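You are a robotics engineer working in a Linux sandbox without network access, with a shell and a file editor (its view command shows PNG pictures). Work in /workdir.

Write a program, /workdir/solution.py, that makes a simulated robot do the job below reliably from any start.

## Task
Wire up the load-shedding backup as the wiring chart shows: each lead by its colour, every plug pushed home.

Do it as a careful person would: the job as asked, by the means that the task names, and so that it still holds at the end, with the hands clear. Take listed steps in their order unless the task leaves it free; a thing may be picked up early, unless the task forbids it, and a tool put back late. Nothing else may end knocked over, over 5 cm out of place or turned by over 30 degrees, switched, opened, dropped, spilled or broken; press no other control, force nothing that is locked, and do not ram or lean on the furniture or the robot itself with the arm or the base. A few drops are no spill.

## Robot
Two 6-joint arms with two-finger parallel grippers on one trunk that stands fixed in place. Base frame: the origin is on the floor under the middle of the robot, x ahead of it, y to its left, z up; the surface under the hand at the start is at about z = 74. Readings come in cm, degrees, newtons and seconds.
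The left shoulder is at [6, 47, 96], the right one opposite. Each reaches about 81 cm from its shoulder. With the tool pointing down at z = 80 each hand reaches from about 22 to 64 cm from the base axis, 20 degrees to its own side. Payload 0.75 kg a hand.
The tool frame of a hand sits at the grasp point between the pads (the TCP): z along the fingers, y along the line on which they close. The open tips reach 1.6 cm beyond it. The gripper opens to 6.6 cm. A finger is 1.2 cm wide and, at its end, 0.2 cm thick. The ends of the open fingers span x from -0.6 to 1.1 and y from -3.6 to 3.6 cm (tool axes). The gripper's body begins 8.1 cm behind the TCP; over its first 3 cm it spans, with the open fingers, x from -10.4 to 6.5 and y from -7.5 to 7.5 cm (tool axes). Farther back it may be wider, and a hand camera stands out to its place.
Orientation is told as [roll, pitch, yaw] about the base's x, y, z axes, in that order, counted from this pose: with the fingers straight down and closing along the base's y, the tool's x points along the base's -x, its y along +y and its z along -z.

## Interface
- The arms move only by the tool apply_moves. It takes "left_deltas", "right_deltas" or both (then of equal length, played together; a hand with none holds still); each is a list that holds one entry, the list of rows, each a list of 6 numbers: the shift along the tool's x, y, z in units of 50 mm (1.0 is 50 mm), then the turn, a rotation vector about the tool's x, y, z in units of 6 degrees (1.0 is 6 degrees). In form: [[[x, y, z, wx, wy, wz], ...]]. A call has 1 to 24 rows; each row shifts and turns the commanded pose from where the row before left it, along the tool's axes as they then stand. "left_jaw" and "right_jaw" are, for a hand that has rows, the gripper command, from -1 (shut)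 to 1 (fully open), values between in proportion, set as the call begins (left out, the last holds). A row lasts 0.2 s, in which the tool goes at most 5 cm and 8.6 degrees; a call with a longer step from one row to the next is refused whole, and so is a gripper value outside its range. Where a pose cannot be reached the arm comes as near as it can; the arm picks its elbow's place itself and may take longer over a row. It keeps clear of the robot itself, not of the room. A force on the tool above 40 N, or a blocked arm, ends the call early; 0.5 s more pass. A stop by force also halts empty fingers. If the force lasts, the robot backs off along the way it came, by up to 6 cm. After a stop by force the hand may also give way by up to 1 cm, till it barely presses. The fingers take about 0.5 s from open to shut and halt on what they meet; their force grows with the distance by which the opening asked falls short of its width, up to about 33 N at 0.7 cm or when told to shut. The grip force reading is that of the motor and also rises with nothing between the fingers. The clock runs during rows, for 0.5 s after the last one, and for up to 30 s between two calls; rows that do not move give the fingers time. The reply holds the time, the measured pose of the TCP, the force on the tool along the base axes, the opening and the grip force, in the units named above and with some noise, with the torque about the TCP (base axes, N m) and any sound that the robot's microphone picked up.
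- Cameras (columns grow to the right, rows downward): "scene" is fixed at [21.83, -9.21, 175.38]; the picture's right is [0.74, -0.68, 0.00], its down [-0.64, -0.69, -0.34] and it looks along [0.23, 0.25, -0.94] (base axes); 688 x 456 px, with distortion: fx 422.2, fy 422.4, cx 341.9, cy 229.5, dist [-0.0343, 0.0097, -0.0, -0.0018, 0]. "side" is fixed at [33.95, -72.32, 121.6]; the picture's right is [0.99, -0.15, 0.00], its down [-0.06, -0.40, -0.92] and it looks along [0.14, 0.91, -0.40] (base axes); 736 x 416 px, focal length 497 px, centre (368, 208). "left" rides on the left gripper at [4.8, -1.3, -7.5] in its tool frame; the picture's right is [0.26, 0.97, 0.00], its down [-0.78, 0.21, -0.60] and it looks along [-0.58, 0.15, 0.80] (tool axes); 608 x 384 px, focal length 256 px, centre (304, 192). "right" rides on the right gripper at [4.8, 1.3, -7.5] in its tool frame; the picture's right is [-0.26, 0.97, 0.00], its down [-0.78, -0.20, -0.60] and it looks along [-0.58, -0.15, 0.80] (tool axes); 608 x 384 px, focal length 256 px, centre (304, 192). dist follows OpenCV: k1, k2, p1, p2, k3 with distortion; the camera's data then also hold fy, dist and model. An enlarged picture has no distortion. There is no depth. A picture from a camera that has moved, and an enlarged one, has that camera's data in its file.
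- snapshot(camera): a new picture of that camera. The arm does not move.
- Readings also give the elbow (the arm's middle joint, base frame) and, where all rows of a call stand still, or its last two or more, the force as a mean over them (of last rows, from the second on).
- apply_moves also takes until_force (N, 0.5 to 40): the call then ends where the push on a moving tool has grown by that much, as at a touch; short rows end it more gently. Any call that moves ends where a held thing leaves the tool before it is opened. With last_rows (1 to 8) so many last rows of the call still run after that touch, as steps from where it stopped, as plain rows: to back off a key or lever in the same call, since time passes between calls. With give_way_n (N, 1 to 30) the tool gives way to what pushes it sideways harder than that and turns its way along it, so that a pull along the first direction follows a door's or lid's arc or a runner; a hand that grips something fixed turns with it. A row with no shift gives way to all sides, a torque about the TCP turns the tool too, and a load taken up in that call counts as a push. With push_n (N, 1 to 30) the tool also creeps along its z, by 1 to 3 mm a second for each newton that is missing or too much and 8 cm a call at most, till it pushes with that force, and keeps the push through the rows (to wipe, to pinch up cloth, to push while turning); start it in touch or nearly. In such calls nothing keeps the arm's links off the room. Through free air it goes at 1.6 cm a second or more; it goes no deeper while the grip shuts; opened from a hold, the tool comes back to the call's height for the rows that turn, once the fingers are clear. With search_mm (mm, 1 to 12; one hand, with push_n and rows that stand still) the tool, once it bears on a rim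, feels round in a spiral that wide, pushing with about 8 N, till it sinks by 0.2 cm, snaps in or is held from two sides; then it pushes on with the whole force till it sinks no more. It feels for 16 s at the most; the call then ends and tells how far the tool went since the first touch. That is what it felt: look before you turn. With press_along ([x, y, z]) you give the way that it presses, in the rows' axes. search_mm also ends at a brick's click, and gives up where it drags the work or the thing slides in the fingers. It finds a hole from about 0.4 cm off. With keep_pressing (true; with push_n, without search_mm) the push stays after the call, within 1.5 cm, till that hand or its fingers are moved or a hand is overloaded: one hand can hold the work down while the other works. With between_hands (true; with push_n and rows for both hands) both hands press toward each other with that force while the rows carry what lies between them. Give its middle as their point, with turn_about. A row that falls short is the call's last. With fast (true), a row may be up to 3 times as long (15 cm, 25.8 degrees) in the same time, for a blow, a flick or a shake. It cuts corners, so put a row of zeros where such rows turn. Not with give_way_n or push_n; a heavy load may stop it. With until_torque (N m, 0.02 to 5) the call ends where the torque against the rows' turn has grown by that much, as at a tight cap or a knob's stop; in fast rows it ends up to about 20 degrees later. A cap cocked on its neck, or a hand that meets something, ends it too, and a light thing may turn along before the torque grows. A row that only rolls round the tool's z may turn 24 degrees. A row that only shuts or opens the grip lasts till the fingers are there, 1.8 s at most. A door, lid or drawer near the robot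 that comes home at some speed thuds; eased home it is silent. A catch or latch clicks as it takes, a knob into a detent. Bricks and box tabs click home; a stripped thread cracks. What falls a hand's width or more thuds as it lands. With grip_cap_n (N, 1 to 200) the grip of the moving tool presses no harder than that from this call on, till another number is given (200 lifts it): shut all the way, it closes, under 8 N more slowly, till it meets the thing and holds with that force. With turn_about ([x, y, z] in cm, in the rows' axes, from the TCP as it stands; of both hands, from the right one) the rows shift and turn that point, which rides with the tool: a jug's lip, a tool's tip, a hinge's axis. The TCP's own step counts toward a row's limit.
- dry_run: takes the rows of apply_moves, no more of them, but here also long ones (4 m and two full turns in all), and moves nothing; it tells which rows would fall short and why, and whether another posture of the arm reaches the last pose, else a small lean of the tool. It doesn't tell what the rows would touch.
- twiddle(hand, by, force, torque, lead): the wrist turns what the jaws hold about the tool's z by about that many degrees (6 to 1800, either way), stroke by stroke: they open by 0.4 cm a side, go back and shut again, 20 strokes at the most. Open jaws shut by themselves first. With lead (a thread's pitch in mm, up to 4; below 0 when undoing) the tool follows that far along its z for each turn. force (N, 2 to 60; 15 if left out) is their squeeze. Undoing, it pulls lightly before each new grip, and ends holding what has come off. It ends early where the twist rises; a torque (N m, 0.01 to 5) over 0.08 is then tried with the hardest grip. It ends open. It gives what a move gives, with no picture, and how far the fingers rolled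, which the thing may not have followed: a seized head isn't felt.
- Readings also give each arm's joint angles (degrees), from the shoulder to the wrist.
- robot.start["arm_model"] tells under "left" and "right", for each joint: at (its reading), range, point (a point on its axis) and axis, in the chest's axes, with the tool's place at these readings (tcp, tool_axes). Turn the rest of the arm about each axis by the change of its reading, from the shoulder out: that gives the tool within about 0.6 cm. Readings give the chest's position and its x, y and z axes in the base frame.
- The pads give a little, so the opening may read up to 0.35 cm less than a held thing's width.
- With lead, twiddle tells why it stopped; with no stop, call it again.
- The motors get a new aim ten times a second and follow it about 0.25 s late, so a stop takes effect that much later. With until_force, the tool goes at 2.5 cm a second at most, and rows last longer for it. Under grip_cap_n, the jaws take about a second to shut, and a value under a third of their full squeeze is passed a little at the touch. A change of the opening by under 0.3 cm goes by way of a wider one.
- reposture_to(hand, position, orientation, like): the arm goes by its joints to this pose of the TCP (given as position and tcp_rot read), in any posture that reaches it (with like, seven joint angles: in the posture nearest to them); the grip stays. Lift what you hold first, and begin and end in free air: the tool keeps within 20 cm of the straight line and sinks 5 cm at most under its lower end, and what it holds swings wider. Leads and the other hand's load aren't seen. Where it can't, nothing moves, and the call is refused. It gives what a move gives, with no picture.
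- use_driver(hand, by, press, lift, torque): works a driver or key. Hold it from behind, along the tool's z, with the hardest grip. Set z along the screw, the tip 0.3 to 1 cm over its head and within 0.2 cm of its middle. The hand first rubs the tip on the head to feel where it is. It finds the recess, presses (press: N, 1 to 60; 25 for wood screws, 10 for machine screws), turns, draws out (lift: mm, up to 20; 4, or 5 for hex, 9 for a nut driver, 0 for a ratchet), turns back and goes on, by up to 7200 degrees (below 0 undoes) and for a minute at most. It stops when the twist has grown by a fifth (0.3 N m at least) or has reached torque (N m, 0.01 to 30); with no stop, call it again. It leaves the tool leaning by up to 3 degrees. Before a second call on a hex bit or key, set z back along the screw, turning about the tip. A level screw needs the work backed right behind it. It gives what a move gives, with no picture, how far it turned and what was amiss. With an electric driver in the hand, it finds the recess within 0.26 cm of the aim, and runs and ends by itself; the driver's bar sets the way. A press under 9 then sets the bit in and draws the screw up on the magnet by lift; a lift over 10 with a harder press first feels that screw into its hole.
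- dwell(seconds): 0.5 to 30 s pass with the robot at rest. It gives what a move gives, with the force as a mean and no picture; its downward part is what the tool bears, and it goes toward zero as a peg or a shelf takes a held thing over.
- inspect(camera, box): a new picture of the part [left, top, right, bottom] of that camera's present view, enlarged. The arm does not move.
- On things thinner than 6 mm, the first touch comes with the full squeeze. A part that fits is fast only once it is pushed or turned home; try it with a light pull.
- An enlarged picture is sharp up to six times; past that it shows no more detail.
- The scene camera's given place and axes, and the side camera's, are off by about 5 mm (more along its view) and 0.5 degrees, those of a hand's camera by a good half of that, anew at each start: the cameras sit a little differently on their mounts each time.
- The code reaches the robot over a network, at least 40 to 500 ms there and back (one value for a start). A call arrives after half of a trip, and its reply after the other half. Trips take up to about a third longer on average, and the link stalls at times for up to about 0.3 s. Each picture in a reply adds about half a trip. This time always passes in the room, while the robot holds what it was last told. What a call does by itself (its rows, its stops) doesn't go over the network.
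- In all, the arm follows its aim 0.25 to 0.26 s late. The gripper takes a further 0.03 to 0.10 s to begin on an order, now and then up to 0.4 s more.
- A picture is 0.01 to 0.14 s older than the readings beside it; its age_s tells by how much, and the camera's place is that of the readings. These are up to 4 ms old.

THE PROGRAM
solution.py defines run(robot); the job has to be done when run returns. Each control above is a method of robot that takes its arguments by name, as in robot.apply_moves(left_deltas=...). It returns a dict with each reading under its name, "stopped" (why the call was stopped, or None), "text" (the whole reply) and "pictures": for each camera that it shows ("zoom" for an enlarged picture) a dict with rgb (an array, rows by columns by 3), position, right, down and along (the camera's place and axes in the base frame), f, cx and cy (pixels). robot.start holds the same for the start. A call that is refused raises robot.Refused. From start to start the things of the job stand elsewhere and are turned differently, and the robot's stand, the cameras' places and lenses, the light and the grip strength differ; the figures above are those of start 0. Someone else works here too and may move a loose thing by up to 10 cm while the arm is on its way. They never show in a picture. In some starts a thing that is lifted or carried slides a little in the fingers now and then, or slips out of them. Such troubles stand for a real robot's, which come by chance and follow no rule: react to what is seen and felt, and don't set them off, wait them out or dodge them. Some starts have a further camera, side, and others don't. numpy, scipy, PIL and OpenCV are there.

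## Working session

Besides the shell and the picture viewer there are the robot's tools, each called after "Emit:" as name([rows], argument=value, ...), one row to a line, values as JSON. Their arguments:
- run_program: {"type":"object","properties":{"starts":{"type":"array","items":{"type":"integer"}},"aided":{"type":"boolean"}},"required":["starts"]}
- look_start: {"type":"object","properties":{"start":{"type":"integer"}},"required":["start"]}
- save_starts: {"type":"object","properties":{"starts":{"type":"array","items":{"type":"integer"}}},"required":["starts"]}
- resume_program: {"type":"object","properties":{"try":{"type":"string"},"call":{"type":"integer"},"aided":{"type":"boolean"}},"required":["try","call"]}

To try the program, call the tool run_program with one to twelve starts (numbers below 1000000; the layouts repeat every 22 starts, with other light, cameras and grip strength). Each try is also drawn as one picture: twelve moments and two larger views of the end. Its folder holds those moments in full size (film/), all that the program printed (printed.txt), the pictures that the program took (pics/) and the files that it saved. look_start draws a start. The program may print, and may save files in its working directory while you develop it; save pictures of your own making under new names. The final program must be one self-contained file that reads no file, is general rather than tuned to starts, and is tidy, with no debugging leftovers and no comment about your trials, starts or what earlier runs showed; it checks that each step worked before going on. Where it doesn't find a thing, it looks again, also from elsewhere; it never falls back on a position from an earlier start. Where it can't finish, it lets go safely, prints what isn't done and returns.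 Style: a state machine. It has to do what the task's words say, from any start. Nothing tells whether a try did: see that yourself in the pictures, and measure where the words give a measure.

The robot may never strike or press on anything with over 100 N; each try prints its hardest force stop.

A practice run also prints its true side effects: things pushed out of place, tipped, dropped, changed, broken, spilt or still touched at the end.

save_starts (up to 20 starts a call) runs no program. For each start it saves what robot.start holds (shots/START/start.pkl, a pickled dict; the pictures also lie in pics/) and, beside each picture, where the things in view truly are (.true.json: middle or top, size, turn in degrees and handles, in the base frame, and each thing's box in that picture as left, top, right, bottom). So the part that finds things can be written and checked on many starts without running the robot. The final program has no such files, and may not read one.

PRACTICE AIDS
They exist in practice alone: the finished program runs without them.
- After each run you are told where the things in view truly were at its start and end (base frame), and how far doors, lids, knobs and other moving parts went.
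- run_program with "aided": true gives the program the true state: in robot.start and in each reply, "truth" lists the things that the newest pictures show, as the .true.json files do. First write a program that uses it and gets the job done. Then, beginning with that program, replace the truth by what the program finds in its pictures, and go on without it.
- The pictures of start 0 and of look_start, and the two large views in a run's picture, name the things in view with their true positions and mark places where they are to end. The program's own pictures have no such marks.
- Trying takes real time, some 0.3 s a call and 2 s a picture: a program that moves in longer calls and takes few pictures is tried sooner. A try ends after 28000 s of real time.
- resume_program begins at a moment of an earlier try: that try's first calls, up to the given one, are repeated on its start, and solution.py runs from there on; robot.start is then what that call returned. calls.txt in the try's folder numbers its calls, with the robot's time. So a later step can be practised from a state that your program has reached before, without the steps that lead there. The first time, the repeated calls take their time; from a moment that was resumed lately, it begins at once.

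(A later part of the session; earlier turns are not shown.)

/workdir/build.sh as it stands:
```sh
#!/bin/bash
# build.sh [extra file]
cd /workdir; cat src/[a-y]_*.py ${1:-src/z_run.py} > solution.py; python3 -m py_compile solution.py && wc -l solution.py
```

```bash
cd /workdir && sed -n 325,432p src/g_job.py; cat exp/dbg.py; cat exp/hooks.py; cat tmp/sum.py
```

```text
            arm.go(tool_at([-24, 34 * arm.outward, 24], 0), opening=6.6)
        for arm in self.arms:
            eyes = []
            for y in (34, 29, 39, 24, 44):
                arm.go(tool_at([-24, y * arm.outward, 24], 0))
                view = arm.look(arm.pose([TIP_BACK, 0, TIP_REACH]), 2.2)
                eye = camera_on_hand(view, arm.mount, arm.width)
                if eye and any(np.linalg.norm(eye.p - other.p) < 0.1 for other in eyes):
                    arm.eye = eye
                    break
                eyes += [eye] if eye else []
            else:
                raise GiveUp(f"the {arm.side} camera does not show the fingertips")
        for arm in self.arms:
            self.use(arm)
            for x, y, pitch in ((-21, 20, -45), (-27, 14, -48), (-18, 28, -40), (-27, 30, -55)):
                arm.go(tool_at([x, y * arm.outward, 18], pitch))
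                view = arm.look()
                view.pose, _, agreeing = self.fronts.search(view)
                if agreeing >= 25 and self.take_bearings(arm, view):
                    break
            else:
                raise GiveUp(f"the {arm.side} camera does not show the row of devices")
        self.row_found = True
        return self.survey

    def survey(self):
        """Look over the table, from above and then from nearer by, till every loose plug is seen."""
        near = self.errand.plug.middle[1] if self.errand else -40
        for ys, close in (((-28, 0, 28), False), ((-42, -14, 14, 42), False), ((-38, -20, -3, 3, 20, 38), True)):
            for y in sorted(np.add(ys, self.active.offset[1]), key=lambda y: abs(y - near)):
                if not self.missing():
                    return self.choose
                if not close:
                    self.take_stock(y)
                    continue
                arm = self.arm_near(y)
                scene = Scene(self.view_from(arm, tool_at([-15, y, 18], -26, -14 * arm.outward)))
                for colour in self.missing():
                    self.sight(scene, colour)
        return self.search_sockets

    def search_sockets(self):
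        """A plug that is not on the table may have stayed in its socket."""
        for colour in self.missing():
            for socket in self.empty_sockets(colour):
                y = seat(socket).p[1]
                arm = self.arm_near(y)
                self.watch(arm, y)
                if self.gap_at(arm, socket) not in (None, np.inf):
                    self.home.add(socket)
                    return self.judge(arm, socket) or self.choose
            self.troubles[colour] += 5
            print(f"A {colour} plug is nowhere to be seen.")
        return self.choose

    def choose(self):
        """Decide what comes next."""
        if any("pop" in arm.sounds for arm in self.arms) or not (self.open_leads() or self.checked):
            return self.check
        if not self.open_leads():
            return self.finish
        if self.missing():
            return self.survey
        self.errand = Errand(*self.pair_up(min(self.open_leads(), key=self.lead_rank)))
        return self.plan if self.errand.plug.scene else self.study

    def study(self):
        """See from above how the chosen plug and its cord lie now."""
        self.take_stock(self.errand.plug.pose([-6, 0, 0])[1])
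        self.troubles[self.errand.colour] += 0.1
        return self.choose

    # ---- the states: getting hold of a plug

    def plan(self):
        """Take the plug straight to its socket if its cord is free and one hand can do it."""
        errand = self.errand
        caught = self.caught(errand.plug)
        if self.setbacks_running[errand.colour] == 2 or (
                caught and self.troubles[errand.colour] < 8 and self.pinch_spots(caught + 1.5)):
            return self.unthread
        way = self.way_home(errand.start)
        if not way:
            return self.stage if self.way_to(errand) else self.unthread
        errand.arm, errand.pitch = way
        return self.locate

    def unthread(self):
        """Resolve to take the lead by its cord, which draws the plug out from under what hinders it."""
        errand = self.errand
        errand.spots = self.pinch_spots(max(self.caught(errand.plug) + 1.5, 4.5)) or self.pinch_spots(4.5)
        return self.stage

    def stage(self):
        """Find a clear spot on the table from which the plug can go on."""
        errand = self.errand
        if errand.spots == []:
            raise Setback(f"the {errand.colour} cord lies free nowhere within reach")
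        middle, nearest = errand.plug.middle, 36 + self.active.offset[0]
        rough = self.places(np.arange(-9, nearest, -4), np.arange(-42, 43, 3))
        aim = self.first_usable(sorted(
            rough, key=lambda place: np.linalg.norm(place.p - middle) + 0.1 * abs(place.heading)))
        if aim is None:
            raise Setback(f"there is no place to lay the {errand.colour} plug")
        scene = errand.plug.scene if abs(aim.p[1] - middle[1]) < 9 else self.overlook(aim.p[1])
        places = self.places(np.arange(-6.5, nearest, -1.5), aim.p[1] + np.arange(-14, 15)) + [aim]
        clear = scene.clearance(np.array([place(grid([0.5, -1.4, -3.5], 0, 0)) for place in places])).min(1)

# ---- development only
import sys as _sys
_sys.path.insert(0,'/workdir/exp')
import hooks as _h
def run(robot):
    _h.run(globals(),robot)
import numpy as np, cv2, pickle, os, functools, traceback, time
from scipy.spatial.transform import Rotation
STATES='find_row survey search_sockets choose study plan unthread stage locate locate_cord pick pinch carry put_down align push release regrip check recover finish'.split()
def run(G,robot,tmax=1500,**kw):
    fh=open('trace.txt','w')
    def print(*a): fh.write(' '.join(map(str,a))+'\n'); fh.flush()
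    G['print']=print
    np.set_printoptions(suppress=True,precision=2,linewidth=200)
    Job,Arm,Outline,Fronts,Scene=G['Job'],G['Arm'],G['Outline'],G['Fronts'],G['Scene']
    os.makedirs('dbg',exist_ok=True); st={'n':0,'state':'','calls':0,'panel':0,'sup':0}; LOG=[]
    f2=lambda a:'['+' '.join('%.2f'%v for v in a)+']'
    f1=lambda a:'['+' '.join('%.1f'%v for v in a)+']'
    ang=lambda P:Rotation.from_matrix(P.R).as_euler('xyz',degrees=True)
    def wrap(cls,name):
        def deco(g):
            f=getattr(cls,name); setattr(cls,name,functools.wraps(f)(lambda *a,**k:g(f,*a,**k)))
        return deco
    for name in [n for n in STATES if hasattr(Job,n)]:
        def g(f,self,name=name):
            st['state']=name; e=self.errand; t=max(a.reply['time_s'] for a in self.arms)
            if t>tmax and name=='choose': print('TMAX'); return self.finish
            if name=='plan': print(f'== {e.plug.colour} -> {e.socket} at',f1(e.plug.middle[:2]),'h %.0f'%e.plug.pose.heading,'t',t,'call',st['calls'],'cord %.0f'%(len(e.plug.cord)*.4),'under',sorted({(round(b),c) for b,c in e.plug.under}) or '','pic',st['n'])
            elif name in('pick','pinch'): print(' '+name,e.arm.side,e.pitch,'at',f1(e.spots[0].frame.p if e.spots else e.plug.middle),'h %.0f sc %.2f'%(e.start.heading,e.plug.score),'behind %.1f'%e.behind if e.spots else '','SHIFT to '+f1(e.place.p[:2])+' h %.0f'%e.place.heading if e.place else '','pic',st['n'])
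            elif name=='carry' and (e.spots or not e.holds()): print('   width',e.arm.width)
            elif name not in('choose','align','carry','push','release','locate','locate_cord','put_down','study','stage'): print('--',name,'t',t,'pic',st['n'])
            return f(self)
        wrap(Job,name)(g)
    def save(v): cv2.imwrite(f'dbg/{v.n:03d}.jpg',v.im,[cv2.IMWRITE_JPEG_QUALITY,85])
    @wrap(Arm,'look')
    def _(f,self,*a,**k):
        v=f(self,*a,**k); st['n']+=1; v.n=st['n']; v.im=np.ascontiguousarray(v.rgb[...,::-1]).copy()
        cv2.putText(v.im,f"{v.n} {st['state']} {self.side}",(3,378),0,.5,(255,0,255)); save(v); j=st['job']; e=j.errand
        LOG.append(dict(n=v.n,call=st['calls'],state=st['state'],side=self.side,rgb=cv2.imencode('.png',v.rgb)[1],f=v.f,c=v.centre,R=v.pose.R,p=v.pose.p,tR=self.pose.R,tp=self.pose.p,w=self.width,q=self.angles,fits=[],tint=self.table_tint,rR=v.read.R,rp=v.read.p,err=self.errors.copy(),off=self.offset.copy(),home=set(j.home),socket=e and e.socket,colour=e and e.colour))
        return v
    @wrap(Job,'take_bearings')
    def _(f,self,arm,v,*a,**k):
        p0=arm.pose; r=f(self,arm,v,*a,**k); LOG[v.n-1].update(R2=v.pose.R,p2=v.pose.p,agree=st['panel'])
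        if st['state']=='align': print('   bear n%d'%st['panel'],f2(arm.pose.p-p0.p),'pic',v.n)
        return r
    @wrap(Outline,'fit')
    def _(f,self,pose,prior,spread,*a,**k):
        P,s=f(self,pose,prior,spread,*a,**k); v=self.view
        LOG[v.n-1]['fits'].append((self.shape.kind,pose.R,pose.p,P.R,P.p,s,v.pose.R,v.pose.p))
        if s>.45 or st['state'] not in('survey','locate','study'):
            for part in (self.shape.body,self.shape.boot): cv2.polylines(v.im,[(self._hull(part,P)[1]*16).round().astype(np.int32)],True,(255,0,255),1,cv2.LINE_AA,4)
            cv2.putText(v.im,'%.2f'%s,tuple((v.project(P.p)+[15,0]).astype(int).tolist()),0,.45,(255,255,0)); save(v)
        st['sup']=s; st['fit']=P
        return P,s
    @wrap(Outline,'best_fit')
    def _(f,self,*a,**k):
        r=f(self,*a,**k); st['sup']=r[1]
        if st['state']=='pick': d=a[0].inverse()@r[0]; print('   close s%.2f'%r[1],f2(d(self.shape.middle)-self.shape.middle),f1(ang(d)),'pic',st['n'])
        return r
    fa=G['from_above']
    def from_above(views,hidden,y):
        v=fa(views,hidden,y); st['n']+=1; v.n=st['n']; v.im=np.ascontiguousarray(v.rgb[...,::-1]).copy(); j=st['job']
        cv2.putText(v.im,f"{v.n} {st['state']} y{y:.0f} t{j.active.reply['time_s']:.0f}",(3,410),0,.6,(255,0,255),2); save(v)
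        LOG.append(dict(n=v.n,call=st['calls'],state='top',side=j.active.side,rgb=cv2.imencode('.png',v.rgb)[1],f=v.f,c=v.centre,R=v.pose.R,p=v.pose.p,fits=[],home=set(j.home),y=y))
        return v
    G['from_above']=from_above
    @wrap(Scene,'covers')
    def _(f,self,plug):
        r=f(self,plug); v=self.view
        if plug.cord: cv2.polylines(v.im,[v.project([s.frame.p for s in plug.cord]).round().astype(np.int32)],False,(0,0,0),1)
        for s in plug.cord:
            if any(b==s.behind for b,_ in r): cv2.circle(v.im,tuple(v.project(s.frame.p).round().astype(int).tolist()),9,(255,255,0),1)
        save(v); return r
    @wrap(Scene,'cord_near')
    def _(f,self,colour,spot):
        r=f(self,colour,spot); v=self.view
        for s,c in ((spot,(0,0,0)),(r,(0,255,255))):
            if s: cv2.polylines(v.im,[v.project(s.frame(np.array([[-1,-1,0],[1,-1,0],[1,1,0],[-1,1,0]])*[1.2,1.3,0])).round().astype(np.int32)],True,c,1)
        save(v); print('   cord',r and (f2((spot.frame.inverse()@r.frame).p[:2]),'clutter %.2f'%self.clutter(colour,r)),'behind %.1f'%spot.behind,'pic',v.n); return r
    @wrap(Scene,'entangled')
    def _(f,self,plug,*a,**k):
        r=f(self,plug,*a,**k)
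        if r: print('   ENTANGLED',r,'pic',st['n'])
        return r
    @wrap(Fronts,'fit')
    def _(f,self,*a,**k):
        r=f(self,*a,**k); st['panel']=r[2]; return r
    @wrap(Job,'measure_hold')
    def _(f,self,*a,**k):
        e=self.errand
        try: return f(self,*a,**k)
        finally:
            d=e.shape.grasp(e.pitch)@e.held; P=e.arm.pose@e.held
            print('   hold s%.2f'%st['sup'],f2(d.p),'pitch %.0f'%ang(d)[1],'nose',f2(P([e.shape.nose,0,0])-G['seat'](e.socket).p),f1(ang(P)),'pic',st['n'])
    @wrap(Job,'gap_at')
    def _(f,self,arm,socket,*a,**k):
        r=f(self,arm,socket,*a,**k); LOG[-1]['socket']=socket; print('   gap',socket,r if r is None else '%.2f'%r,'n%d s%.2f'%(st['panel'],st['sup']),'pic',st['n']); return r
    @wrap(Arm,'press')
    def _(f,self,*a,**k):
        e=st['job'].errand; e0=self.pose.p-e.hand_for(0).p if e.held else self.pose.p; p0=self.pose.p; t0=self.reply['time_s']; r=f(self,*a,**k)
        print('   press',a,'from',f2(e0),'went',f2(self.pose.p-p0),'SNAP' if r else 'no','%.0fs'%(self.reply['time_s']-t0),'q45',self.angles[4:6],'' if r else (self.reply['stopped'] or '')[:120],[l for l in self.reply['text'].split('\n') if 'heard' in l and l.strip()!='heard: snap'] or ''); return r
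    @wrap(Arm,'_send')
    def _(f,self,aims,*a,**k):
        n=len(self.sounds); r=f(self,aims,*a,**k); st['calls']+=(len(aims)+23)//24
        if self.sounds[n:] and 'push_n' not in k: print('   !!',st['state'],self.sounds[n:],'call',st['calls'])
        return r
    @wrap(Arm,'_follow')
    def _(f,self,aims,*a,**k):
        bad=True
        try:
            r=f(self,aims,*a,**k); m=aims[-1].minus(self.read); bad=np.linalg.norm(m[:3])>2.5 or np.linalg.norm(m[3:])>.14; return r
        finally:
            if bad: print('   miss',st['state'],f2(aims[-1].minus(self.read)),'at',f1(self.pose.p),'rows',len(aims),'call',st['calls'],'q',self.angles,'|',' '.join(l for l in self.reply['text'].split('\n') if not l.startswith(('left','right','chest','time_s')))[:300])
    @wrap(Arm,'_picture')
    def _(f,self,*a,**k):
        st['calls']+=1; return f(self,*a,**k)
    st['job']=j=Job(robot); t0=time.process_time()
    try: j.work()
    except Exception: print(traceback.format_exc()[-1200:])
    finally: print('END t',max(a.reply['time_s'] for a in j.arms),'pics',st['n'],'cpu %.0f'%(time.process_time()-t0),'home',len(j.home)); pickle.dump(LOG,open('log.pkl','wb'))
import sys,glob,re,collections
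W=int(sys.argv[2]) if len(sys.argv)>2 else 130; N=int(sys.argv[3]) if len(sys.argv)>3 else 7
for f in sorted(glob.glob(f'/workdir/runs/{sys.argv[1]}_start*/trace.txt'),key=lambda f:int(re.search(r'start(\d+)',f)[1])):
    L=open(f).read().split('\n'); n=lambda k:sum(k in l for l in L)
    print('#',f.split('/')[-2],L[-2],'| snaps',n('SNAP'),'shifts',sum('SHIFT' in l and ' pinch ' not in l for l in L),'cords',n(' pinch '),'surveys',n('-- survey'),'setb',n('Setback'))
    ctx=''; k=0
    for l in L:
        if l.startswith('=='): ctx=l[3:].split(' at')[0]+' t'+l.split(' t ')[1].split()[0]
        if any(k in l for k in('Setback','!!','miss','not home','nowhere','Trace','Error','TMAX',' None ')) or ('press' in l and 'SNAP' not in l):
            k+=1
            if k<=N: print('   ',ctx,'|',l.strip().replace('Setback: ','')[:W])
```

```bash
cd /workdir && cat src/e_find.py; ./build.sh exp/dbg.py
```

```text
# ---------------------------------------------------------------------------- the leads

@dataclass(frozen=True)
class Spot:
    """A place on a cord: a frame with its x toward the plug, and how far behind the plug's front."""
    frame: Pose
    behind: float


@dataclass(eq=False)
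class Sighting:
    """A plug seen lying on the table, and what is known of its cord."""
    colour: str
    shape: Shape
    pose: Pose
    score: float = 1.0
    cord: tuple = ()        # spots along the cord
    under: tuple = ()       # where the cord runs under other leads: how far behind, their colour
    scene: "Scene" = None   # a view from above, for as long as nothing has been moved since

    @property
    def middle(self):
        return self.pose(self.shape.middle)

    @property
    def level(self):
        return self.shape.lying(self.middle, self.pose.heading)


def from_above(views, hidden, y):
    """The table about this y as if seen straight down, pieced from views taken at one place."""
    scale, half, eye = 14, 26, views[0].pose.p
    table = grid(-np.arange(0, TABLE_DEPTH, 1 / scale), y + half - np.arange(2 * half * scale) / scale, 0.3)
    table = table.reshape(-1, 2 * half * scale, 3)
    rgb, filled = np.zeros(table.shape), np.zeros(table.shape[:2], bool)
    for view, mask in zip(views, hidden):
        pixels = view.project(table)
        shown = view.inside(pixels) & (view.sample(mask, pixels) == 0)
        part = view.sample(view.rgb, pixels) + 0.5
        if np.any(shown & filled):
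            part *= np.median(rgb[shown & filled] / part[shown & filled], axis=0)
        rgb[shown & ~filled] = part[shown & ~filled]
        filled |= shown
    return View({"rgb": np.minimum(rgb, 255), "f": scale * (eye[2] - 0.3), "position": eye,
                 "cx": (y + half - eye[1]) * scale + 0.5, "cy": 0.5 - eye[0] * scale,
                 "right": [0, -1, 0], "down": -AHEAD, "along": -UP})


class Scene:
    """What one picture shows of the leads. The table's tint is taken from it unless it is given."""

    def __init__(self, view, table=None):
        self.view = view
        rows, columns = np.indices(view.rgb.shape[:2])
        rays = np.dstack([(np.dstack([columns, rows]) - view.centre) / view.f, np.ones(rows.shape)])
        rays = rays @ view.pose.R.T
        self.range = (view.pose.p[2] - 0.6) / np.maximum(-rays[..., 2], 1e-3)
        self.ground = view.pose.p + rays * self.range[..., None]
        on_table = self.ground[..., 0] > -TABLE_DEPTH
        self.zone = on_table & (self.ground[..., 0] < -0.7) & (self.range < 48)
        colours = tints(cv2.GaussianBlur(view.rgb, (0, 0), 0.8))
        if table is None:
            table = colours[self.zone] if self.zone.any() else colours.reshape(-1, 3)
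            table = np.median(table[table[:, 2] >= np.percentile(table[:, 2], 40)], axis=0)
        self.table = table
        red, blue, bright = np.moveaxis(colours - table, -1, 0)
        self.dark = bright < -1.15
        masks = {
            "white": (blue > 0.11) & (blue < 0.5) & (abs(red + 0.1) < 0.15) & (bright > -0.1),
            "blue": (blue > 0.5) & (red < -0.16),
            "red": (red > 0.55) & on_table,
            "yellow": (blue < -0.48) & (red > -0.25) & (red < 0.45),
            "green": (red < -0.42) & (blue < 0.1),
        }
        self.masks = {colour: cv2.morphologyEx(mask.astype(np.uint8), cv2.MORPH_OPEN, SPECK)
                      for colour, mask in masks.items()}
        self.bare = (self.others() == 0) & ~self.dark

    def others(self, *colours):
        """A mask of the leads that have none of these colours."""
        masks = [mask for colour, mask in self.masks.items() if colour not in colours]
        return cv2.dilate(np.max(masks, axis=0), SPECK)

    def share(self, mask, points):
        """The share of the points that fall on the mask."""
        return self.view.sample(np.asarray(mask, np.float32), self.view.project(points)[None]).mean()

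    def _thick_spots(self, colour):
        """Places on the table where the colour, bridged under other cords, is wider than a cord."""
        mask, size = self.masks[colour], 2 * round(self.view.f / 70) + 1
        closed = cv2.morphologyEx(mask, cv2.MORPH_CLOSE, np.ones((size, size), np.uint8))
        thickness = cv2.distanceTransform(mask | (closed & self.others(colour)), cv2.DIST_L2, 5)
        thickness = thickness * self.range / self.view.f * self.zone
        for _ in range(5):
            peak = np.unravel_index(thickness.argmax(), thickness.shape)
            if thickness[peak] < 0.42:
                break
            if thickness[peak] < 1.4:
                yield self.ground[peak]
            thickness[np.linalg.norm(self.ground - self.ground[peak], axis=2) < 2.8] = 0

    def _plug_at(self, spot, colour, shape):
        mask = self.masks[colour]
        outline = Outline(self.view, shape, self.others(colour) & (1 - mask))
        guesses = [shape.lying(spot + along * euler(0, 0, heading)[:, 0], heading)
                   for heading in range(0, 360, 20) for along in (-0.3, 0.5)]
        guess = max(guesses, key=lambda pose: outline.overlap(pose, mask))
        steps = np.diag([0.2, 0.2, 0, 0, 0, np.radians(6)])[[0, 1, 5]]
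        guess = outline.climb(guess, mask, steps)[0]
        pose, support = outline.fit(guess, guess, spread_of([1, 1, 0.15], [2.5, 2.5, 15]))
        return Sighting(colour, shape, pose, min(support, outline.overlap(pose, mask) + 0.1))

    def plugs(self, colour, kinds):
        """The plugs of this colour and these kinds that lie in view, the clearest first."""
        found = [max((self._plug_at(spot, colour, SHAPES[kind]) for kind in kinds),
                     key=lambda plug: plug.score) for spot in self._thick_spots(colour)]
        return sorted((plug for plug in found if plug.score > 0.66), key=lambda plug: -plug.score)

    def _in_the_way(self, colour, frame, length, inner, outer):
        """The area of leads in a strip along the frame's x; its own colour may fill the middle."""
        strip = frame(grid(np.linspace(-length / 2, length / 2, 15), np.linspace(-outer, outer, 21), 0))
        beside = np.tile(np.abs(np.linspace(-outer, outer, 21)) > inner, 15)
        own = self.share(self.masks[colour], strip[beside]) * beside.mean()
        return (own + self.share(self.others(colour), strip)) * length * 2 * outer

    def entangled(self, plug):
        """Whether a cord lies on the plug or where the fingers would come down beside it."""
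        half, frame = plug.shape.width / 2, Pose(plug.pose.R, plug.pose([-1.6, 0, 0]))
        return self._in_the_way(plug.colour, frame, 2.0, half + 0.25, half + CLEARANCE / 2 + 0.1) > 0.15

    def clutter(self, colour, spot):
        """The area of other cords where the fingers would come down to pinch this one."""
        return self._in_the_way(colour, spot.frame, 2.4, 0.6, 1.3)

    def vacated(self, plug):
        """Whether the table is seen bare where the plug lay."""
        return self.share(self.bare, plug.pose(grid([-2.4, -1.4, -0.4], [-0.3, 0.3], 0))) > 0.8

    def follow(self, plug):
        """Spots along the plug's cord: the smooth line from its tail that keeps best to its colour."""
        stride, bends = 0.4, np.radians(np.arange(-18, 19, 6))
        worth = np.where(self.masks[plug.colour], 1, np.where(self.others(plug.colour), -0.25, -1))
        worth = cv2.GaussianBlur(worth.astype(np.float32), (0, 0), 1.2)
        best = np.r_[plug.pose(plug.shape.tail)[:2], np.radians(plug.pose.heading)][None]
        lines, totals, record = best[None], np.zeros(1), 0
        for _ in range(round(0.6 * CORD_LENGTH / stride)):
            lines, bend = np.repeat(lines, len(bends), axis=0), np.tile(bends, len(totals))
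            heading = lines[:, -1, 2] + bend
            ends = np.c_[lines[:, -1, :2] - stride * np.c_[np.cos(heading), np.sin(heading)], heading]
            gain = self.view.sample(worth, self.view.project(ends * [1, 1, 0] + 0.3 * UP)[None], -1)[0]
            totals = np.repeat(totals, len(bends)) + gain - 3 * bend ** 2
            order = np.argsort(-totals)
            distinct = np.unique((ends[order] / 0.13).round(), axis=0, return_index=True)[1]
            kept = order[np.sort(distinct)][:400]
            lines, totals = np.concatenate([lines, ends[:, None]], axis=1)[kept], totals[kept]
            if totals[0] < record - 3.5:
                break
            if totals[0] > record:
                best, record = lines[0], totals[0]
        headings = ndimage.gaussian_filter1d(best[:, 2], 1.5, mode="nearest")
        return tuple(Spot(Pose(turn(heading * UP), [x, y, Shape.CORD]), k * stride - plug.shape.tail[0])
                     for k, ((x, y, _), heading) in enumerate(zip(best, headings)))

    def covers(self, plug):
        """Where other leads lie across the plug's cord: how far behind the plug, and their colours."""
        stretch = grid(np.linspace(-0.3, 0.3, 7), 0, 0)
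        return tuple((spot.behind, colour) for spot in plug.cord for colour, mask in self.masks.items()
                     if colour != plug.colour and self.share(mask, spot.frame(stretch)) > 0.2)

    def cord_near(self, colour, spot):
        """The spot moved sideways and turned onto the cord as this picture shows it; or None."""
        stretch = grid(np.linspace(-1.2, 1.2, 9), [-0.2, 0, 0.2], 0)
        trials = [(spot.frame @ Pose(euler(0, 0, angle), [0, aside, 0]), abs(aside) + abs(angle) / 30)
                  for aside, angle in grid(np.arange(-1.2, 1.21, 0.08), np.arange(-20, 21, 5))]
        own = self.masks[colour].astype(np.float32)
        frame = max(trials, key=lambda trial: self.share(own, trial[0](stretch)) - 0.05 * trial[1])[0]
        return Spot(frame, spot.behind) if self.share(own, frame(stretch)) > 0.55 else None

    def clearance(self, points):
        """How far each point of the table is from any lead and from what the picture hides."""
        taken = ~self.bare
        taken[[0, -1]] = taken[:, [0, -1]] = True
        distance = cKDTree(self.ground[taken][::3, :2]).query(points[..., :2])[0]
        return distance * self.view.inside(self.view.project(points))


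def camera_on_hand(view, mount, opening):
    """Where the camera truly sits in the tool's frame, from the fingertips' corners; or None."""
    colours = tints(cv2.GaussianBlur(view.rgb, (0, 0), 0.8))
    colours -= np.median(colours[:len(colours) // 2].reshape(-1, 3), axis=0)
    dark = (colours[..., 2] < -0.4) & (abs(colours[..., 0]) < 0.35) & (abs(colours[..., 1]) < 0.55)
    stout = ndimage.distance_transform_edt(dark) > 6
    labels, _ = ndimage.label(dark & (ndimage.distance_transform_edt(~stout) < 11))
    across, through = [], []
    for side in (-1, 1):
        corner = np.array([TIP_BACK, side * opening / 2, TIP_REACH])
        tip, beyond = view.project([corner, corner + [0.8, -0.6 * side, 0]], mount)
        pixels = np.argwhere(labels)[:, ::-1]
        pixels = pixels[np.linalg.norm(pixels - tip, axis=1) < 2 * np.linalg.norm(beyond - tip)]
        if len(pixels) < 200:
            return None
        owners = labels[pixels[:, 1], pixels[:, 0]]
        pixels = pixels[owners == np.bincount(owners).argmax()]
        ray = mount.R @ np.r_[(pixels[np.argmax(pixels @ (beyond - tip))] - view.centre) / view.f, 1]
        across.append(np.eye(3) - np.outer(ray, ray) / (ray @ ray))
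        through.append(across[-1] @ corner)
    place, miss = np.linalg.lstsq(np.vstack(across), np.concatenate(through), rcond=None)[:2]
    if miss[0] > 0.1 ** 2 or np.linalg.norm(place - mount.p) > 1.6:
        return None
    return Pose(mount.R, place)
1768 solution.py
```

Emit:
run_program(starts=[0,4,6,10])

```text
start 0: the program ran to its end; ended at 1148 s after 727 calls; force stops 1, the hardest at 40 N; side effects: none; picture: runs/025_start0/film.png
truly, at the start (base frame, cm): blue lead middle [36.6, 37.5, 74.2]; blue plug middle [47.6, 43.4, 74.6], turned -83.0 degrees; blue plug middle [48.7, 34.3, 74.6], turned -83.0 degrees; white lead middle [35.6, 20.7, 74.2]; white plug middle [44.6, 27.9, 74.4], turned -81.0 degrees; white plug middle [48.9, 19.3, 74.5], turned -75.0 degrees; red lead middle [29.7, 18.4, 74.3]; red plug middle [40.6, 23.7, 74.6], turned -85.0 degrees; red plug middle [41.7, 16.6, 74.6], turned -77.0 degrees; green lead middle [38.1, -7.3, 74.3]; green plug middle [49.1, -1.1, 74.6], turned -82.0 degrees; green plug middle [50.4, -10.2, 74.6], turned -82.0 degrees; yellow lead middle [36.9, -12.3, 74.3]; yellow plug middle [48.2, -6.5, 74.6], turned -84.0 degrees; yellow plug middle [49.1, -15.6, 74.6], turned -84.0 degrees
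truly, at the end (base frame, cm): blue lead middle [36.6, 37.6, 74.2]; blue plug middle [47.6, 43.5, 74.6], turned -85.0 degrees; blue plug middle [48.7, 34.3, 74.6], turned -83.0 degrees; white lead middle [46.3, 40.2, 76.1]; white plug middle [57.5, 46.5, 77.8], turned -90.0 degrees; white plug middle [57.6, 34.5, 77.8], turned -90.0 degrees; red lead middle [47.9, 9.4, 75.9]; red plug middle [57.6, 22.5, 77.8], turned -90.0 degrees; red plug middle [57.6, -3.5, 77.8], turned -91.0 degrees; green lead middle [46.3, -21.4, 75.8]; green plug middle [57.8, -15.5, 77.8], turned -90.0 degrees; green plug middle [57.8, -27.0, 77.8], turned -90.0 degrees; yellow lead middle [46.6, -1.0, 75.7]; yellow plug middle [57.8, 6.0, 77.8], turned -90.0 degrees; yellow plug middle [57.8, -9.5, 77.8], turned -90.0 degrees

start 4: the program ran to its end; ended at 1021 s after 590 calls; force stops 1, the hardest at 40 N; side effects: none; picture: runs/025_start4/film.png
truly, at the start (base frame, cm): blue lead middle [36.0, 23.6, 74.3]; blue plug middle [48.2, 26.1, 74.6], turned -97.0 degrees; blue plug middle [46.7, 17.1, 74.6], turned -103.0 degrees; white lead middle [36.3, 18.7, 74.2]; white plug middle [48.7, 21.1, 74.4], turned -101.0 degrees; white plug middle [46.4, 12.1, 74.5], turned -98.0 degrees; red lead middle [26.8, 9.8, 74.3]; red plug middle [36.7, 17.8, 74.7], turned -75.0 degrees; red plug middle [39.4, 7.6, 74.6], turned -76.0 degrees; green lead middle [25.6, -6.8, 74.2]; green plug middle [38.1, -8.7, 74.6], turned -120.0 degrees; green plug middle [33.5, -16.7, 74.6], turned -120.0 degrees; yellow lead middle [33.6, -24.1, 74.3]; yellow plug middle [46.2, -25.9, 74.6], turned -119.0 degrees; yellow plug middle [41.6, -33.9, 74.6], turned -119.0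 degrees
truly, at the end (base frame, cm): blue lead middle [41.7, 10.2, 75.6]; blue plug middle [52.6, 18.5, 77.8], turned -90.0 degrees; blue plug middle [52.6, 2.0, 77.8], turned -90.0 degrees; white lead middle [41.3, 30.7, 75.9]; white plug middle [52.5, 36.5, 77.8], turned -90.0 degrees; white plug middle [52.6, 24.5, 77.8], turned -90.0 degrees; red lead middle [43.0, -0.6, 75.7]; red plug middle [52.6, 12.5, 77.8], turned -90.0 degrees; red plug middle [52.6, -13.5, 77.8], turned -90.0 degrees; green lead middle [41.4, -30.9, 75.7]; green plug middle [52.8, -25.5, 77.8], turned -90.0 degrees; green plug middle [52.8, -37.0, 77.8], turned -90.0 degrees; yellow lead middle [43.8, -16.4, 76.0]; yellow plug middle [52.8, -4.0, 77.8], turned -88.0 degrees; yellow plug middle [52.7, -19.6, 77.8], turned -88.0 degrees

start 6: the program ran to its end; ended at 1319 s after 767 calls; force stops 0; side effects: none; picture: runs/025_start6/film.png
truly, at the start (base frame, cm): blue lead middle [37.4, 47.6, 74.2]; blue plug middle [49.9, 47.4, 74.6], turned -112.0 degrees; blue plug middle [46.4, 38.9, 74.6], turned -112.0 degrees; white lead middle [33.1, 24.2, 74.2]; white plug middle [45.2, 26.4, 74.4], turned -102.0 degrees; white plug middle [43.5, 17.3, 74.5], turned -102.0 degrees; red lead middle [35.0, 8.5, 74.4]; red plug middle [47.0, 12.2, 74.6], turned -98.0 degrees; red plug middle [45.8, 3.1, 74.6], turned -98.0 degrees; green lead middle [25.9, -3.6, 74.2]; green plug middle [35.8, 4.2, 74.6], turned -73.0 degrees; green plug middle [38.5, -4.7, 74.6], turned -73.0 degrees; yellow lead middle [27.3, -31.9, 74.2]; yellow plug middle [34.9, -21.8, 74.6], turned -58.0 degrees; yellow plug middle [39.8, -29.6, 74.6], turned -58.0 degrees
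truly, at the end (base frame, cm): blue lead middle [43.0, 19.1, 76.1]; blue plug middle [52.6, 23.5, 77.8], turned -90.0 degrees; blue plug middle [52.6, 7.1, 77.8], turned -92.0 degrees; white lead middle [41.6, 33.9, 75.9]; white plug middle [52.5, 41.5, 77.8], turned -90.0 degrees; white plug middle [52.6, 29.5, 77.8], turned -90.0 degrees; red lead middle [43.0, 4.4, 76.0]; red plug middle [52.6, 17.5, 77.8], turned -90.0 degrees; red plug middle [52.6, -8.5, 77.8], turned -90.0 degrees; green lead middle [41.5, -26.1, 75.6]; green plug middle [52.8, -20.5, 77.8], turned -90.0 degrees; green plug middle [52.8, -32.0, 77.8], turned -90.0 degrees; yellow lead middle [41.6, -8.4, 75.9]; yellow plug middle [52.8, 1.0, 77.8], turned -90.0 degrees; yellow plug middle [52.7, -14.6, 77.8], turned -88.0 degrees

start 10: the program ran to its end; ended at 933 s after 589 calls; force stops 0; side effects: none; picture: runs/025_start10/film.png
truly, at the start (base frame, cm): blue lead middle [36.2, 26.0, 74.2]; blue plug middle [48.1, 29.8, 74.6], turned -94.0 degrees; blue plug middle [47.5, 20.6, 74.6], turned -94.0 degrees; white lead middle [31.9, 10.4, 74.3]; white plug middle [43.9, 13.5, 74.4], turned -98.0 degrees; white plug middle [42.8, 4.3, 74.5], turned -97.0 degrees; red lead middle [36.5, 8.0, 74.2]; red plug middle [49.1, 8.3, 74.6], turned -110.0 degrees; red plug middle [45.7, -0.3, 74.6], turned -107.0 degrees; green lead middle [35.0, -17.2, 74.3]; green plug middle [47.4, -14.7, 74.6], turned -100.0 degrees; green plug middle [45.9, -23.7, 74.6], turned -100.0 degrees; yellow lead middle [35.7, -39.2, 74.3]; yellow plug middle [45.3, -30.9, 74.6], turned -71.0 degrees; yellow plug middle [48.3, -39.6, 74.6], turned -71.0 degrees
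truly, at the end (base frame, cm): blue lead middle [41.7, 4.3, 75.7]; blue plug middle [52.6, 13.5, 77.8], turned -90.0 degrees; blue plug middle [52.6, -3.0, 77.8], turned -91.0 degrees; white lead middle [41.4, 26.3, 76.1]; white plug middle [52.5, 31.5, 77.8], turned -90.0 degrees; white plug middle [52.6, 19.5, 77.8], turned -90.0 degrees; red lead middle [42.9, -5.4, 76.1]; red plug middle [52.6, 7.5, 77.8], turned -90.0 degrees; red plug middle [52.6, -18.5, 77.8], turned -90.0 degrees; green lead middle [42.9, -38.1, 76.0]; green plug middle [52.8, -30.5, 77.8], turned 90.0 degrees; green plug middle [52.8, -42.0, 77.8], turned 90.0 degrees; yellow lead middle [41.5, -16.4, 75.7]; yellow plug middle [52.8, -9.0, 77.8], turned -90.0 degrees; yellow plug middle [52.8, -24.5, 77.8], turned -90.0 degrees
```

```bash
cd /workdir && python3 tmp/sum.py 025 170 14; cat runs/025_start0/trace.txt | grep -v -E "^   (bear|hold|close|gap|press)" | head -90
```

```text
# 025_start0 END t 1148.1 pics 307 cpu 79 home 8 | snaps 8 shifts 2 cords 2 surveys 41 setb 0
    yellow -> FIBRE LAN t204.1 | miss align [0.39 -0.28 2.61 -0.04 -0.03 -0.01] at [-6.4 -2.4 8.4] rows 5 call 140 q [ 49.2  50.9   0.   60.4 -35.1  52.5  67.6] |
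    yellow -> ROUTER WAN t305.1 | press (20, 6) from [-0.19 0.15 -0.02] went [0.25 -0.01 -0.41] no 17s q45 [-31.6  43. ]
    yellow -> ROUTER WAN t305.1 | miss push [-2.02 2.20 0.86 0.01 -0.02 -0.00] at [-4.6 -20.7 6.3] rows 8 call 211 q [ 43.5  46.8   0.   72.3 -33.   41.9  64.6] | stops so far: 1, the hardest at 40 N
    yellow -> ROUTER WAN t305.1 | miss align [-1.81 2.57 1.44 0.02 -0.03 0.01] at [-4.2 -19.2 9.6] rows 3 call 212 q [ 45.   46.4   0.   66.8 -32.9  47.8  63.7] | stops so far: 1, the hardest at 40 N
    yellow -> ROUTER WAN t305.1 | miss align [-1.87 1.87 -1.13 -0.00 -0.00 0.00] at [-4.9 -20.4 6.3] rows 7 call 215 q [ 44.   46.4   0.   73.6 -34.6  40.4  67.2] | stops so far: 1, the hardest at 40 N
    yellow -> ROUTER WAN t305.1 | miss align [-2.10 2.14 -1.12 -0.00 -0.00 -0.00] at [-5.3 -18.8 5.0] rows 9 call 217 q [ 45.4  49.3   0.   70.1 -33.8  41.8  67.3] | stops so far: 1, the hardest at 40 N
    yellow -> ROUTER WAN t305.1 | miss align [-1.94 1.85 -1.08 -0.00 -0.00 -0.00] at [-4.6 -18.2 5.1] rows 6 call 218 q [ 45.3  50.9   0.   66.7 -32.8  43.1  65.6] | stops so far: 1, the hardest at 40 N
    yellow -> ROUTER WAN t305.1 | miss align [-1.83 1.81 -1.10 -0.01 -0.00 -0.00] at [-3.8 -18.5 5.0] rows 6 call 222 q [ 44.5  51.8   0.   65.2 -32.3  43.1  64.9] | stops so far: 1, the hardest at 40 N
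    yellow -> ROUTER WAN t305.1 | miss align [-1.90 1.87 -1.14 -0.01 -0.00 -0.00] at [-3.2 -18.6 5.2] rows 5 call 223 q [ 44.1  52.3   0.   63.9 -32.   43.7  63.9] | stops so far: 1, the hardest at 40 N
# 025_start4 END t 1020.6 pics 210 cpu 60 home 10 | snaps 10 shifts 0 cords 10 surveys 3 setb 8
    green -> PHONE LAN t81.9 | miss pick [0.06 0.05 -0.56 -0.00 0.00 0.00] at [-15.1 -13.0 1.7] rows 4 call 63 q [ 54.1  34.5   0.  108.8 -56.9  25.   88.4] | stops so far: 1, the hardest at 40 N stopp
    green -> PHONE LAN t81.9 | the right arm was stopped in row 1 (right hand): the force on the tool passed its limit at 40 N (the readings are from after the stop); the commanded pose is now the meas
    green -> ROUTER LAN t161.6 | press (20, 6) from [-0.21 0.13 0.01] went [0.27 0.81 -0.02] no 18s q45 [-38.3  28.8]
    green -> ROUTER LAN t161.6 | the green plug does not go into ROUTER LAN.
    green -> ROUTER LAN t238.5 | press (20, 6) from [-0.24 0.12 -0.02] went [0.26 0.97 -0.06] no 18s q45 [-37.2  28.3]
    green -> ROUTER LAN t238.5 | the green plug does not go into ROUTER LAN.
    green -> ROUTER LAN t238.5 | miss recover [-1.34 -0.78 -2.75 0.01 0.01 -0.00] at [-11.1 -9.0 5.7] rows 24 call 162 q [ 46.8  46.    0.   69.6  -5.3  65.5 -21.9] | stops so far: 1, the hardest at 40 N
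    green -> ROUTER LAN t238.5 | miss study [-0.89 -0.71 -2.24 -0.01 0.02 -0.01] at [-21.7 -13.9 35.9] rows 5 call 169 q [ 50.7  16.4   0.   60.7  -1.9 108.1  34.4] | stops so far: 1, the hardest at 40 N
    green -> ROUTER LAN t315.4 | miss locate_cord [-0.66 -0.74 -2.41 0.01 0.00 -0.00] at [-11.8 -15.9 15.0] rows 9 call 173 q [ 41.8  31.5   0.   77.3  -6.3  76.6 -17.4] | stops so far: 1, the hardest at
    green -> ROUTER LAN t315.4 | miss pinch [-1.42 -0.64 -3.00 0.00 0.02 0.00] at [-10.6 -13.1 9.7] rows 3 call 176 q [ 42.   33.3   0.   85.6  -1.7  54.6 -24. ] | stops so far: 1, the hardest at 40 N
    green -> ROUTER LAN t315.4 | miss pinch [-1.44 -0.66 -2.63 0.00 0.02 -0.00] at [-10.5 -12.9 7.9] rows 3 call 177 q [ 42.1  35.4   0.   85.8  -1.6  52.3 -24. ] | stops so far: 1, the hardest at 40 N
    green -> ROUTER LAN t315.4 | miss pinch [-1.57 -0.74 -2.70 0.00 0.02 -0.00] at [-11.6 -13.3 3.7] rows 15 call 178 q [ 42.4  38.4   0.   89.7  -0.4  45.7 -24.6] | stops so far: 1, the hardest at 40 N
    green -> ROUTER LAN t315.4 | miss pinch [-1.52 -0.71 -2.67 -0.00 0.02 -0.01] at [-11.7 -13.3 2.4] rows 7 call 179 q [ 42.5  39.9   0.   89.9  -0.4  44.1 -24.5] | stops so far: 1, the hardest at 40 N
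    green -> ROUTER LAN t315.4 | miss pinch [-1.37 -0.45 -2.89 0.00 0.02 -0.00] at [-11.8 -13.4 1.8] rows 6 call 180 q [ 42.5  40.7   0.   89.9  -0.4  43.7 -24.2] | stops so far: 1, the hardest at 40 N
# 025_start6 END t 1318.5 pics 274 cpu 73 home 10 | snaps 11 shifts 1 cords 12 surveys 3 setb 18
    green -> PHONE LAN t432.8 | !! carry ['pop'] call 264
    green -> PHONE LAN t432.8 | The yellow plug is not home in FIBRE LAN.
    green -> ROUTER LAN t654.6 | the fingers shut to 1.71 cm, not on the green lead.
    green -> ROUTER LAN t679.8 | the fingers shut to 1.71 cm, not on the green lead.
    red -> ROUTER 12 V t796.0 | the red cord lies free nowhere within reach.
    red -> ROUTER 12 V t800.6 | the red cord lies free nowhere within reach.
    red -> ROUTER 12 V t805.2 | the red cord lies free nowhere within reach.
    red -> ROUTER 12 V t809.8 | the red cord lies free nowhere within reach.
    red -> ROUTER 12 V t814.4 | the red cord lies free nowhere within reach.
    green -> ROUTER LAN t819.2 | the fingers shut to 0.06 cm, not on the green lead.
    green -> ROUTER LAN t849.8 | the fingers shut to 0.06 cm, not on the green lead.
    green -> ROUTER LAN t881.5 | the fingers shut to 0.06 cm, not on the green lead.
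    green -> ROUTER LAN t910.5 | the fingers shut to 0.03 cm, not on the green lead.
    green -> ROUTER LAN t941.9 | the fingers shut to 0.03 cm, not on the green lead.
# 025_start10 END t 932.7 pics 211 cpu 57 home 10 | snaps 10 shifts 0 cords 6 surveys 1 setb 3
    green -> PHONE LAN t167.1 | the green cord lies free nowhere within reach.
    green -> PHONE LAN t232.0 | the green cord lies free nowhere within reach.
    white -> LAMP USB t251.8 | gap LAMP USB None n24 s0.50 pic 81
    white -> LAMP USB t251.8 | gap LAMP USB None n29 s0.62 pic 83
    blue -> FIBRE 9 V t408.9 | miss align [0.17 0.77 2.40 0.04 -0.03 0.01] at [-6.2 1.9 8.6] rows 6 call 265 q [ 54.4  46.4   0.   68.9 -33.8  49.2  74.2] |
    green -> PHONE LAN t734.7 | the green cord lies free nowhere within reach.
    green -> ROUTER LAN t862.0 | gap LAMP USB None n17 s0.70 pic 196
    green -> ROUTER LAN t862.0 | gap LAMP USB None n20 s0.63 pic 198
-- find_row t 0.0 pic 0
-- survey t 23.8 pic 7
== green -> PHONE LAN at [-8.5 -20.1] h 7 t 55.3 call 39 cord 25 under  pic 19
 pick right -28 at [-8.6 -19.2 0.4] h 8 sc 0.99   pic 20
== green -> ROUTER LAN at [-9.9 -10.5] h 40 t 112.3 call 73 cord 25 under  pic 30
 pick right -28 at [-9.7 -10.5 0.5] h 40 sc 1.00   pic 31
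== yellow -> FIBRE LAN at [-11.1 -15.5] h 9 t 169.4 call 109 cord 25 under  pic 41
 pick right -8 at [-11.0 -15.5 0.5] h 8 sc 0.99  SHIFT to [-14.1 -11.6] h 0 pic 42
== yellow -> FIBRE LAN at [-15.3 -11.7] h 4 t 204.1 call 127 cord 13 under  pic 46
 pick left -32 at [-15.9 -11.5 0.5] h 4 sc 1.00   pic 47
   miss align [0.39 -0.28 2.61 -0.04 -0.03 -0.01] at [-6.4 -2.4 8.4] rows 5 call 140 q [ 49.2  50.9   0.   60.4 -35.1  52.5  67.6] | 
== yellow -> ROUTER WAN at [-9.7 -24.3] h -40 t 267.0 call 164 cord 25 under  pic 57
   ENTANGLED True pic 58
-- unthread t 271.1 pic 58
   cord ('[0.00 -0.08]', 'clutter 0.00') behind 4.6 pic 59
 pinch right -8 at [-12.2 -22.2 0.2] h -45 sc 0.97 behind 4.6 SHIFT to [-11.1 -30.0] h 0 pic 59
   width 0.28
== yellow -> ROUTER WAN at [-13.4 -31.6] h -47 t 305.1 call 184 cord 20 under  pic 62
 pick right -28 at [-13.6 -31.9 0.6] h -46 sc 0.98   pic 63
   miss push [-2.02 2.20 0.86 0.01 -0.02 -0.00] at [-4.6 -20.7 6.3] rows 8 call 211 q [ 43.5  46.8   0.   72.3 -33.   41.9  64.6] | stops so far: 1, the hardest at 40 N
   miss align [-1.81 2.57 1.44 0.02 -0.03 0.01] at [-4.2 -19.2 9.6] rows 3 call 212 q [ 45.   46.4   0.   66.8 -32.9  47.8  63.7] | stops so far: 1, the hardest at 40 N
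   miss align [-1.87 1.87 -1.13 -0.00 -0.00 0.00] at [-4.9 -20.4 6.3] rows 7 call 215 q [ 44.   46.4   0.   73.6 -34.6  40.4  67.2] | stops so far: 1, the hardest at 40 N
   miss align [-2.10 2.14 -1.12 -0.00 -0.00 -0.00] at [-5.3 -18.8 5.0] rows 9 call 217 q [ 45.4  49.3   0.   70.1 -33.8  41.8  67.3] | stops so far: 1, the hardest at 40 N
   miss align [-1.94 1.85 -1.08 -0.00 -0.00 -0.00] at [-4.6 -18.2 5.1] rows 6 call 218 q [ 45.3  50.9   0.   66.7 -32.8  43.1  65.6] | stops so far: 1, the hardest at 40 N
   miss align [-1.83 1.81 -1.10 -0.01 -0.00 -0.00] at [-3.8 -18.5 5.0] rows 6 call 222 q [ 44.5  51.8   0.   65.2 -32.3  43.1  64.9] | stops so far: 1, the hardest at 40 N
   miss align [-1.90 1.87 -1.14 -0.01 -0.00 -0.00] at [-3.2 -18.6 5.2] rows 5 call 223 q [ 44.1  52.3   0.   63.9 -32.   43.7  63.9] | stops so far: 1, the hardest at 40 N
== white -> LAMP USB at [-14.0 19.1] h 10 t 401.5 call 236 cord 14 under  pic 78
 pick left -28 at [-14.4 18.9 0.7] h 9 sc 1.00   pic 79
== white -> BATTERY USB at [-10.3 10.4] h -30 t 461.1 call 268 cord 25 under [(12, 'red'), (13, 'red')] pic 89
-- unthread t 461.1 pic 89
   cord ('[0.00 0.16]', 'clutter 0.00') behind 15.0 pic 90
 pinch left -8 at [-19.8 19.8 0.2] h -61 sc 0.97 behind 15.0 SHIFT to [-8.2 16.3] h -25 pic 90
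   width 0.32
== white -> BATTERY USB at [-14.3 18.8] h -54 t 501.9 call 288 cord 25 under  pic 93
 pick left -28 at [-14.2 18.9 0.8] h -53 sc 0.96   pic 94
== blue -> FIBRE 9 V at [-10.4 25.1] h 7 t 559.9 call 321 cord 25 under  pic 104
-- survey t 563.8 pic 105
== blue -> FIBRE 9 V at [-10.3 25.3] h 6 t 570.4 call 329 cord 25 under  pic 108
-- survey t 574.5 pic 109
== blue -> FIBRE 9 V at [-10.3 25.1] h 7 t 580.9 call 337 cord 25 under  pic 112
-- survey t 585.1 pic 113
== blue -> FIBRE 9 V at [-10.3 25.2] h 7 t 591.1 call 344 cord 25 under  pic 116
-- survey t 595.3 pic 117
== blue -> FIBRE 9 V at [-10.3 25.1] h 7 t 600.8 call 350 cord 25 under  pic 120
-- survey t 604.8 pic 121
== blue -> FIBRE 9 V at [-10.3 25.2] h 7 t 610.7 call 357 cord 25 under  pic 124
-- survey t 614.9 pic 125
== blue -> FIBRE 9 V at [-10.3 25.1] h 7 t 620.9 call 364 cord 25 under  pic 128
-- survey t 625.0 pic 129
== blue -> FIBRE 9 V at [-10.3 25.2] h 7 t 630.8 call 371 cord 25 under  pic 132
-- survey t 634.8 pic 133
== blue -> FIBRE 9 V at [-10.3 25.2] h 6 t 640.8 call 378 cord 25 under  pic 136
-- survey t 644.9 pic 137
== blue -> FIBRE 9 V at [-10.3 25.1] h 6 t 650.8 call 385 cord 25 under  pic 140
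-- survey t 654.9 pic 141
== blue -> FIBRE 9 V at [-10.3 25.1] h 6 t 661.3 call 393 cord 25 under  pic 144
-- survey t 665.6 pic 145
== blue -> FIBRE 9 V at [-10.3 25.1] h 7 t 672.1 call 401 cord 25 under  pic 148
-- survey t 676.2 pic 149
== blue -> FIBRE 9 V at [-10.3 25.1] h 6 t 682.1 call 408 cord 25 under  pic 152
-- survey t 686.2 pic 153
== red -> ROUTER 12 V at [-16.8 7.4] h -11 t 697.5 call 418 cord 12 under  pic 159
 pick left -8 at [-16.6 7.5 0.1] h -12 sc 1.00  SHIFT to [-15.7 2.2] h 25 pic 160
== red -> ROUTER 12 V at [-16.6 1.6] h 21 t 733.5 call 436 cord 12 under  pic 164
 pick right -44 at [-16.8 1.7 0.8] h 20 sc 1.00   pic 165
-- survey t 785.5 pic 172
== red -> BATTERY 12 V at [-13.9 11.5] h 60 t 801.3 call 479 cord 25 under  pic 178
 pick left -28 at [-13.9 11.8 0.4] h 60 sc 1.00   pic 179
== blue -> FIBRE 9 V at [-10.3 25.1] h 8 t 858.9 call 512 cord 25 under  pic 189
-- survey t 862.4 pic 190
== blue -> FIBRE 9 V at [-10.3 25.1] h 7 t 868.8 call 520 cord 25 under  pic 193
-- survey t 872.7 pic 194
== blue -> FIBRE 9 V at [-10.3 25.2] h 7 t 878.6 call 527 cord 25 under  pic 197
-- survey t 882.4 pic 198
== blue -> FIBRE 9 V at [-10.4 25.1] h 7 t 888.4 call 534 cord 25 under  pic 201
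-- survey t 892.2 pic 202
== blue -> FIBRE 9 V at [-10.3 25.2] h 8 t 898.6 call 542 cord 25 under  pic 205
-- survey t 902.3 pic 206
== blue -> FIBRE 9 V at [-10.3 25.1] h 6 t 908.2 call 549 cord 25 under  pic 209
-- survey t 911.9 pic 210
== blue -> FIBRE 9 V at [-10.3 25.1] h 7 t 918.0 call 556 cord 25 under  pic 213
-- survey t 921.8 pic 214
== blue -> FIBRE 9 V at [-10.3 25.1] h 6 t 928.2 call 564 cord 25 under  pic 217
-- survey t 931.9 pic 218
== blue -> FIBRE 9 V at [-10.3 25.1] h 7 t 938.5 call 572 cord 25 under  pic 221
-- survey t 942.2 pic 222
== blue -> FIBRE 9 V at [-10.3 25.1] h 7 t 948.7 call 580 cord 25 under  pic 225
-- survey t 952.5 pic 226
== blue -> FIBRE 9 V at [-10.3 25.1] h 7 t 958.4 call 587 cord 25 under  pic 229
-- survey t 962.1 pic 230
```

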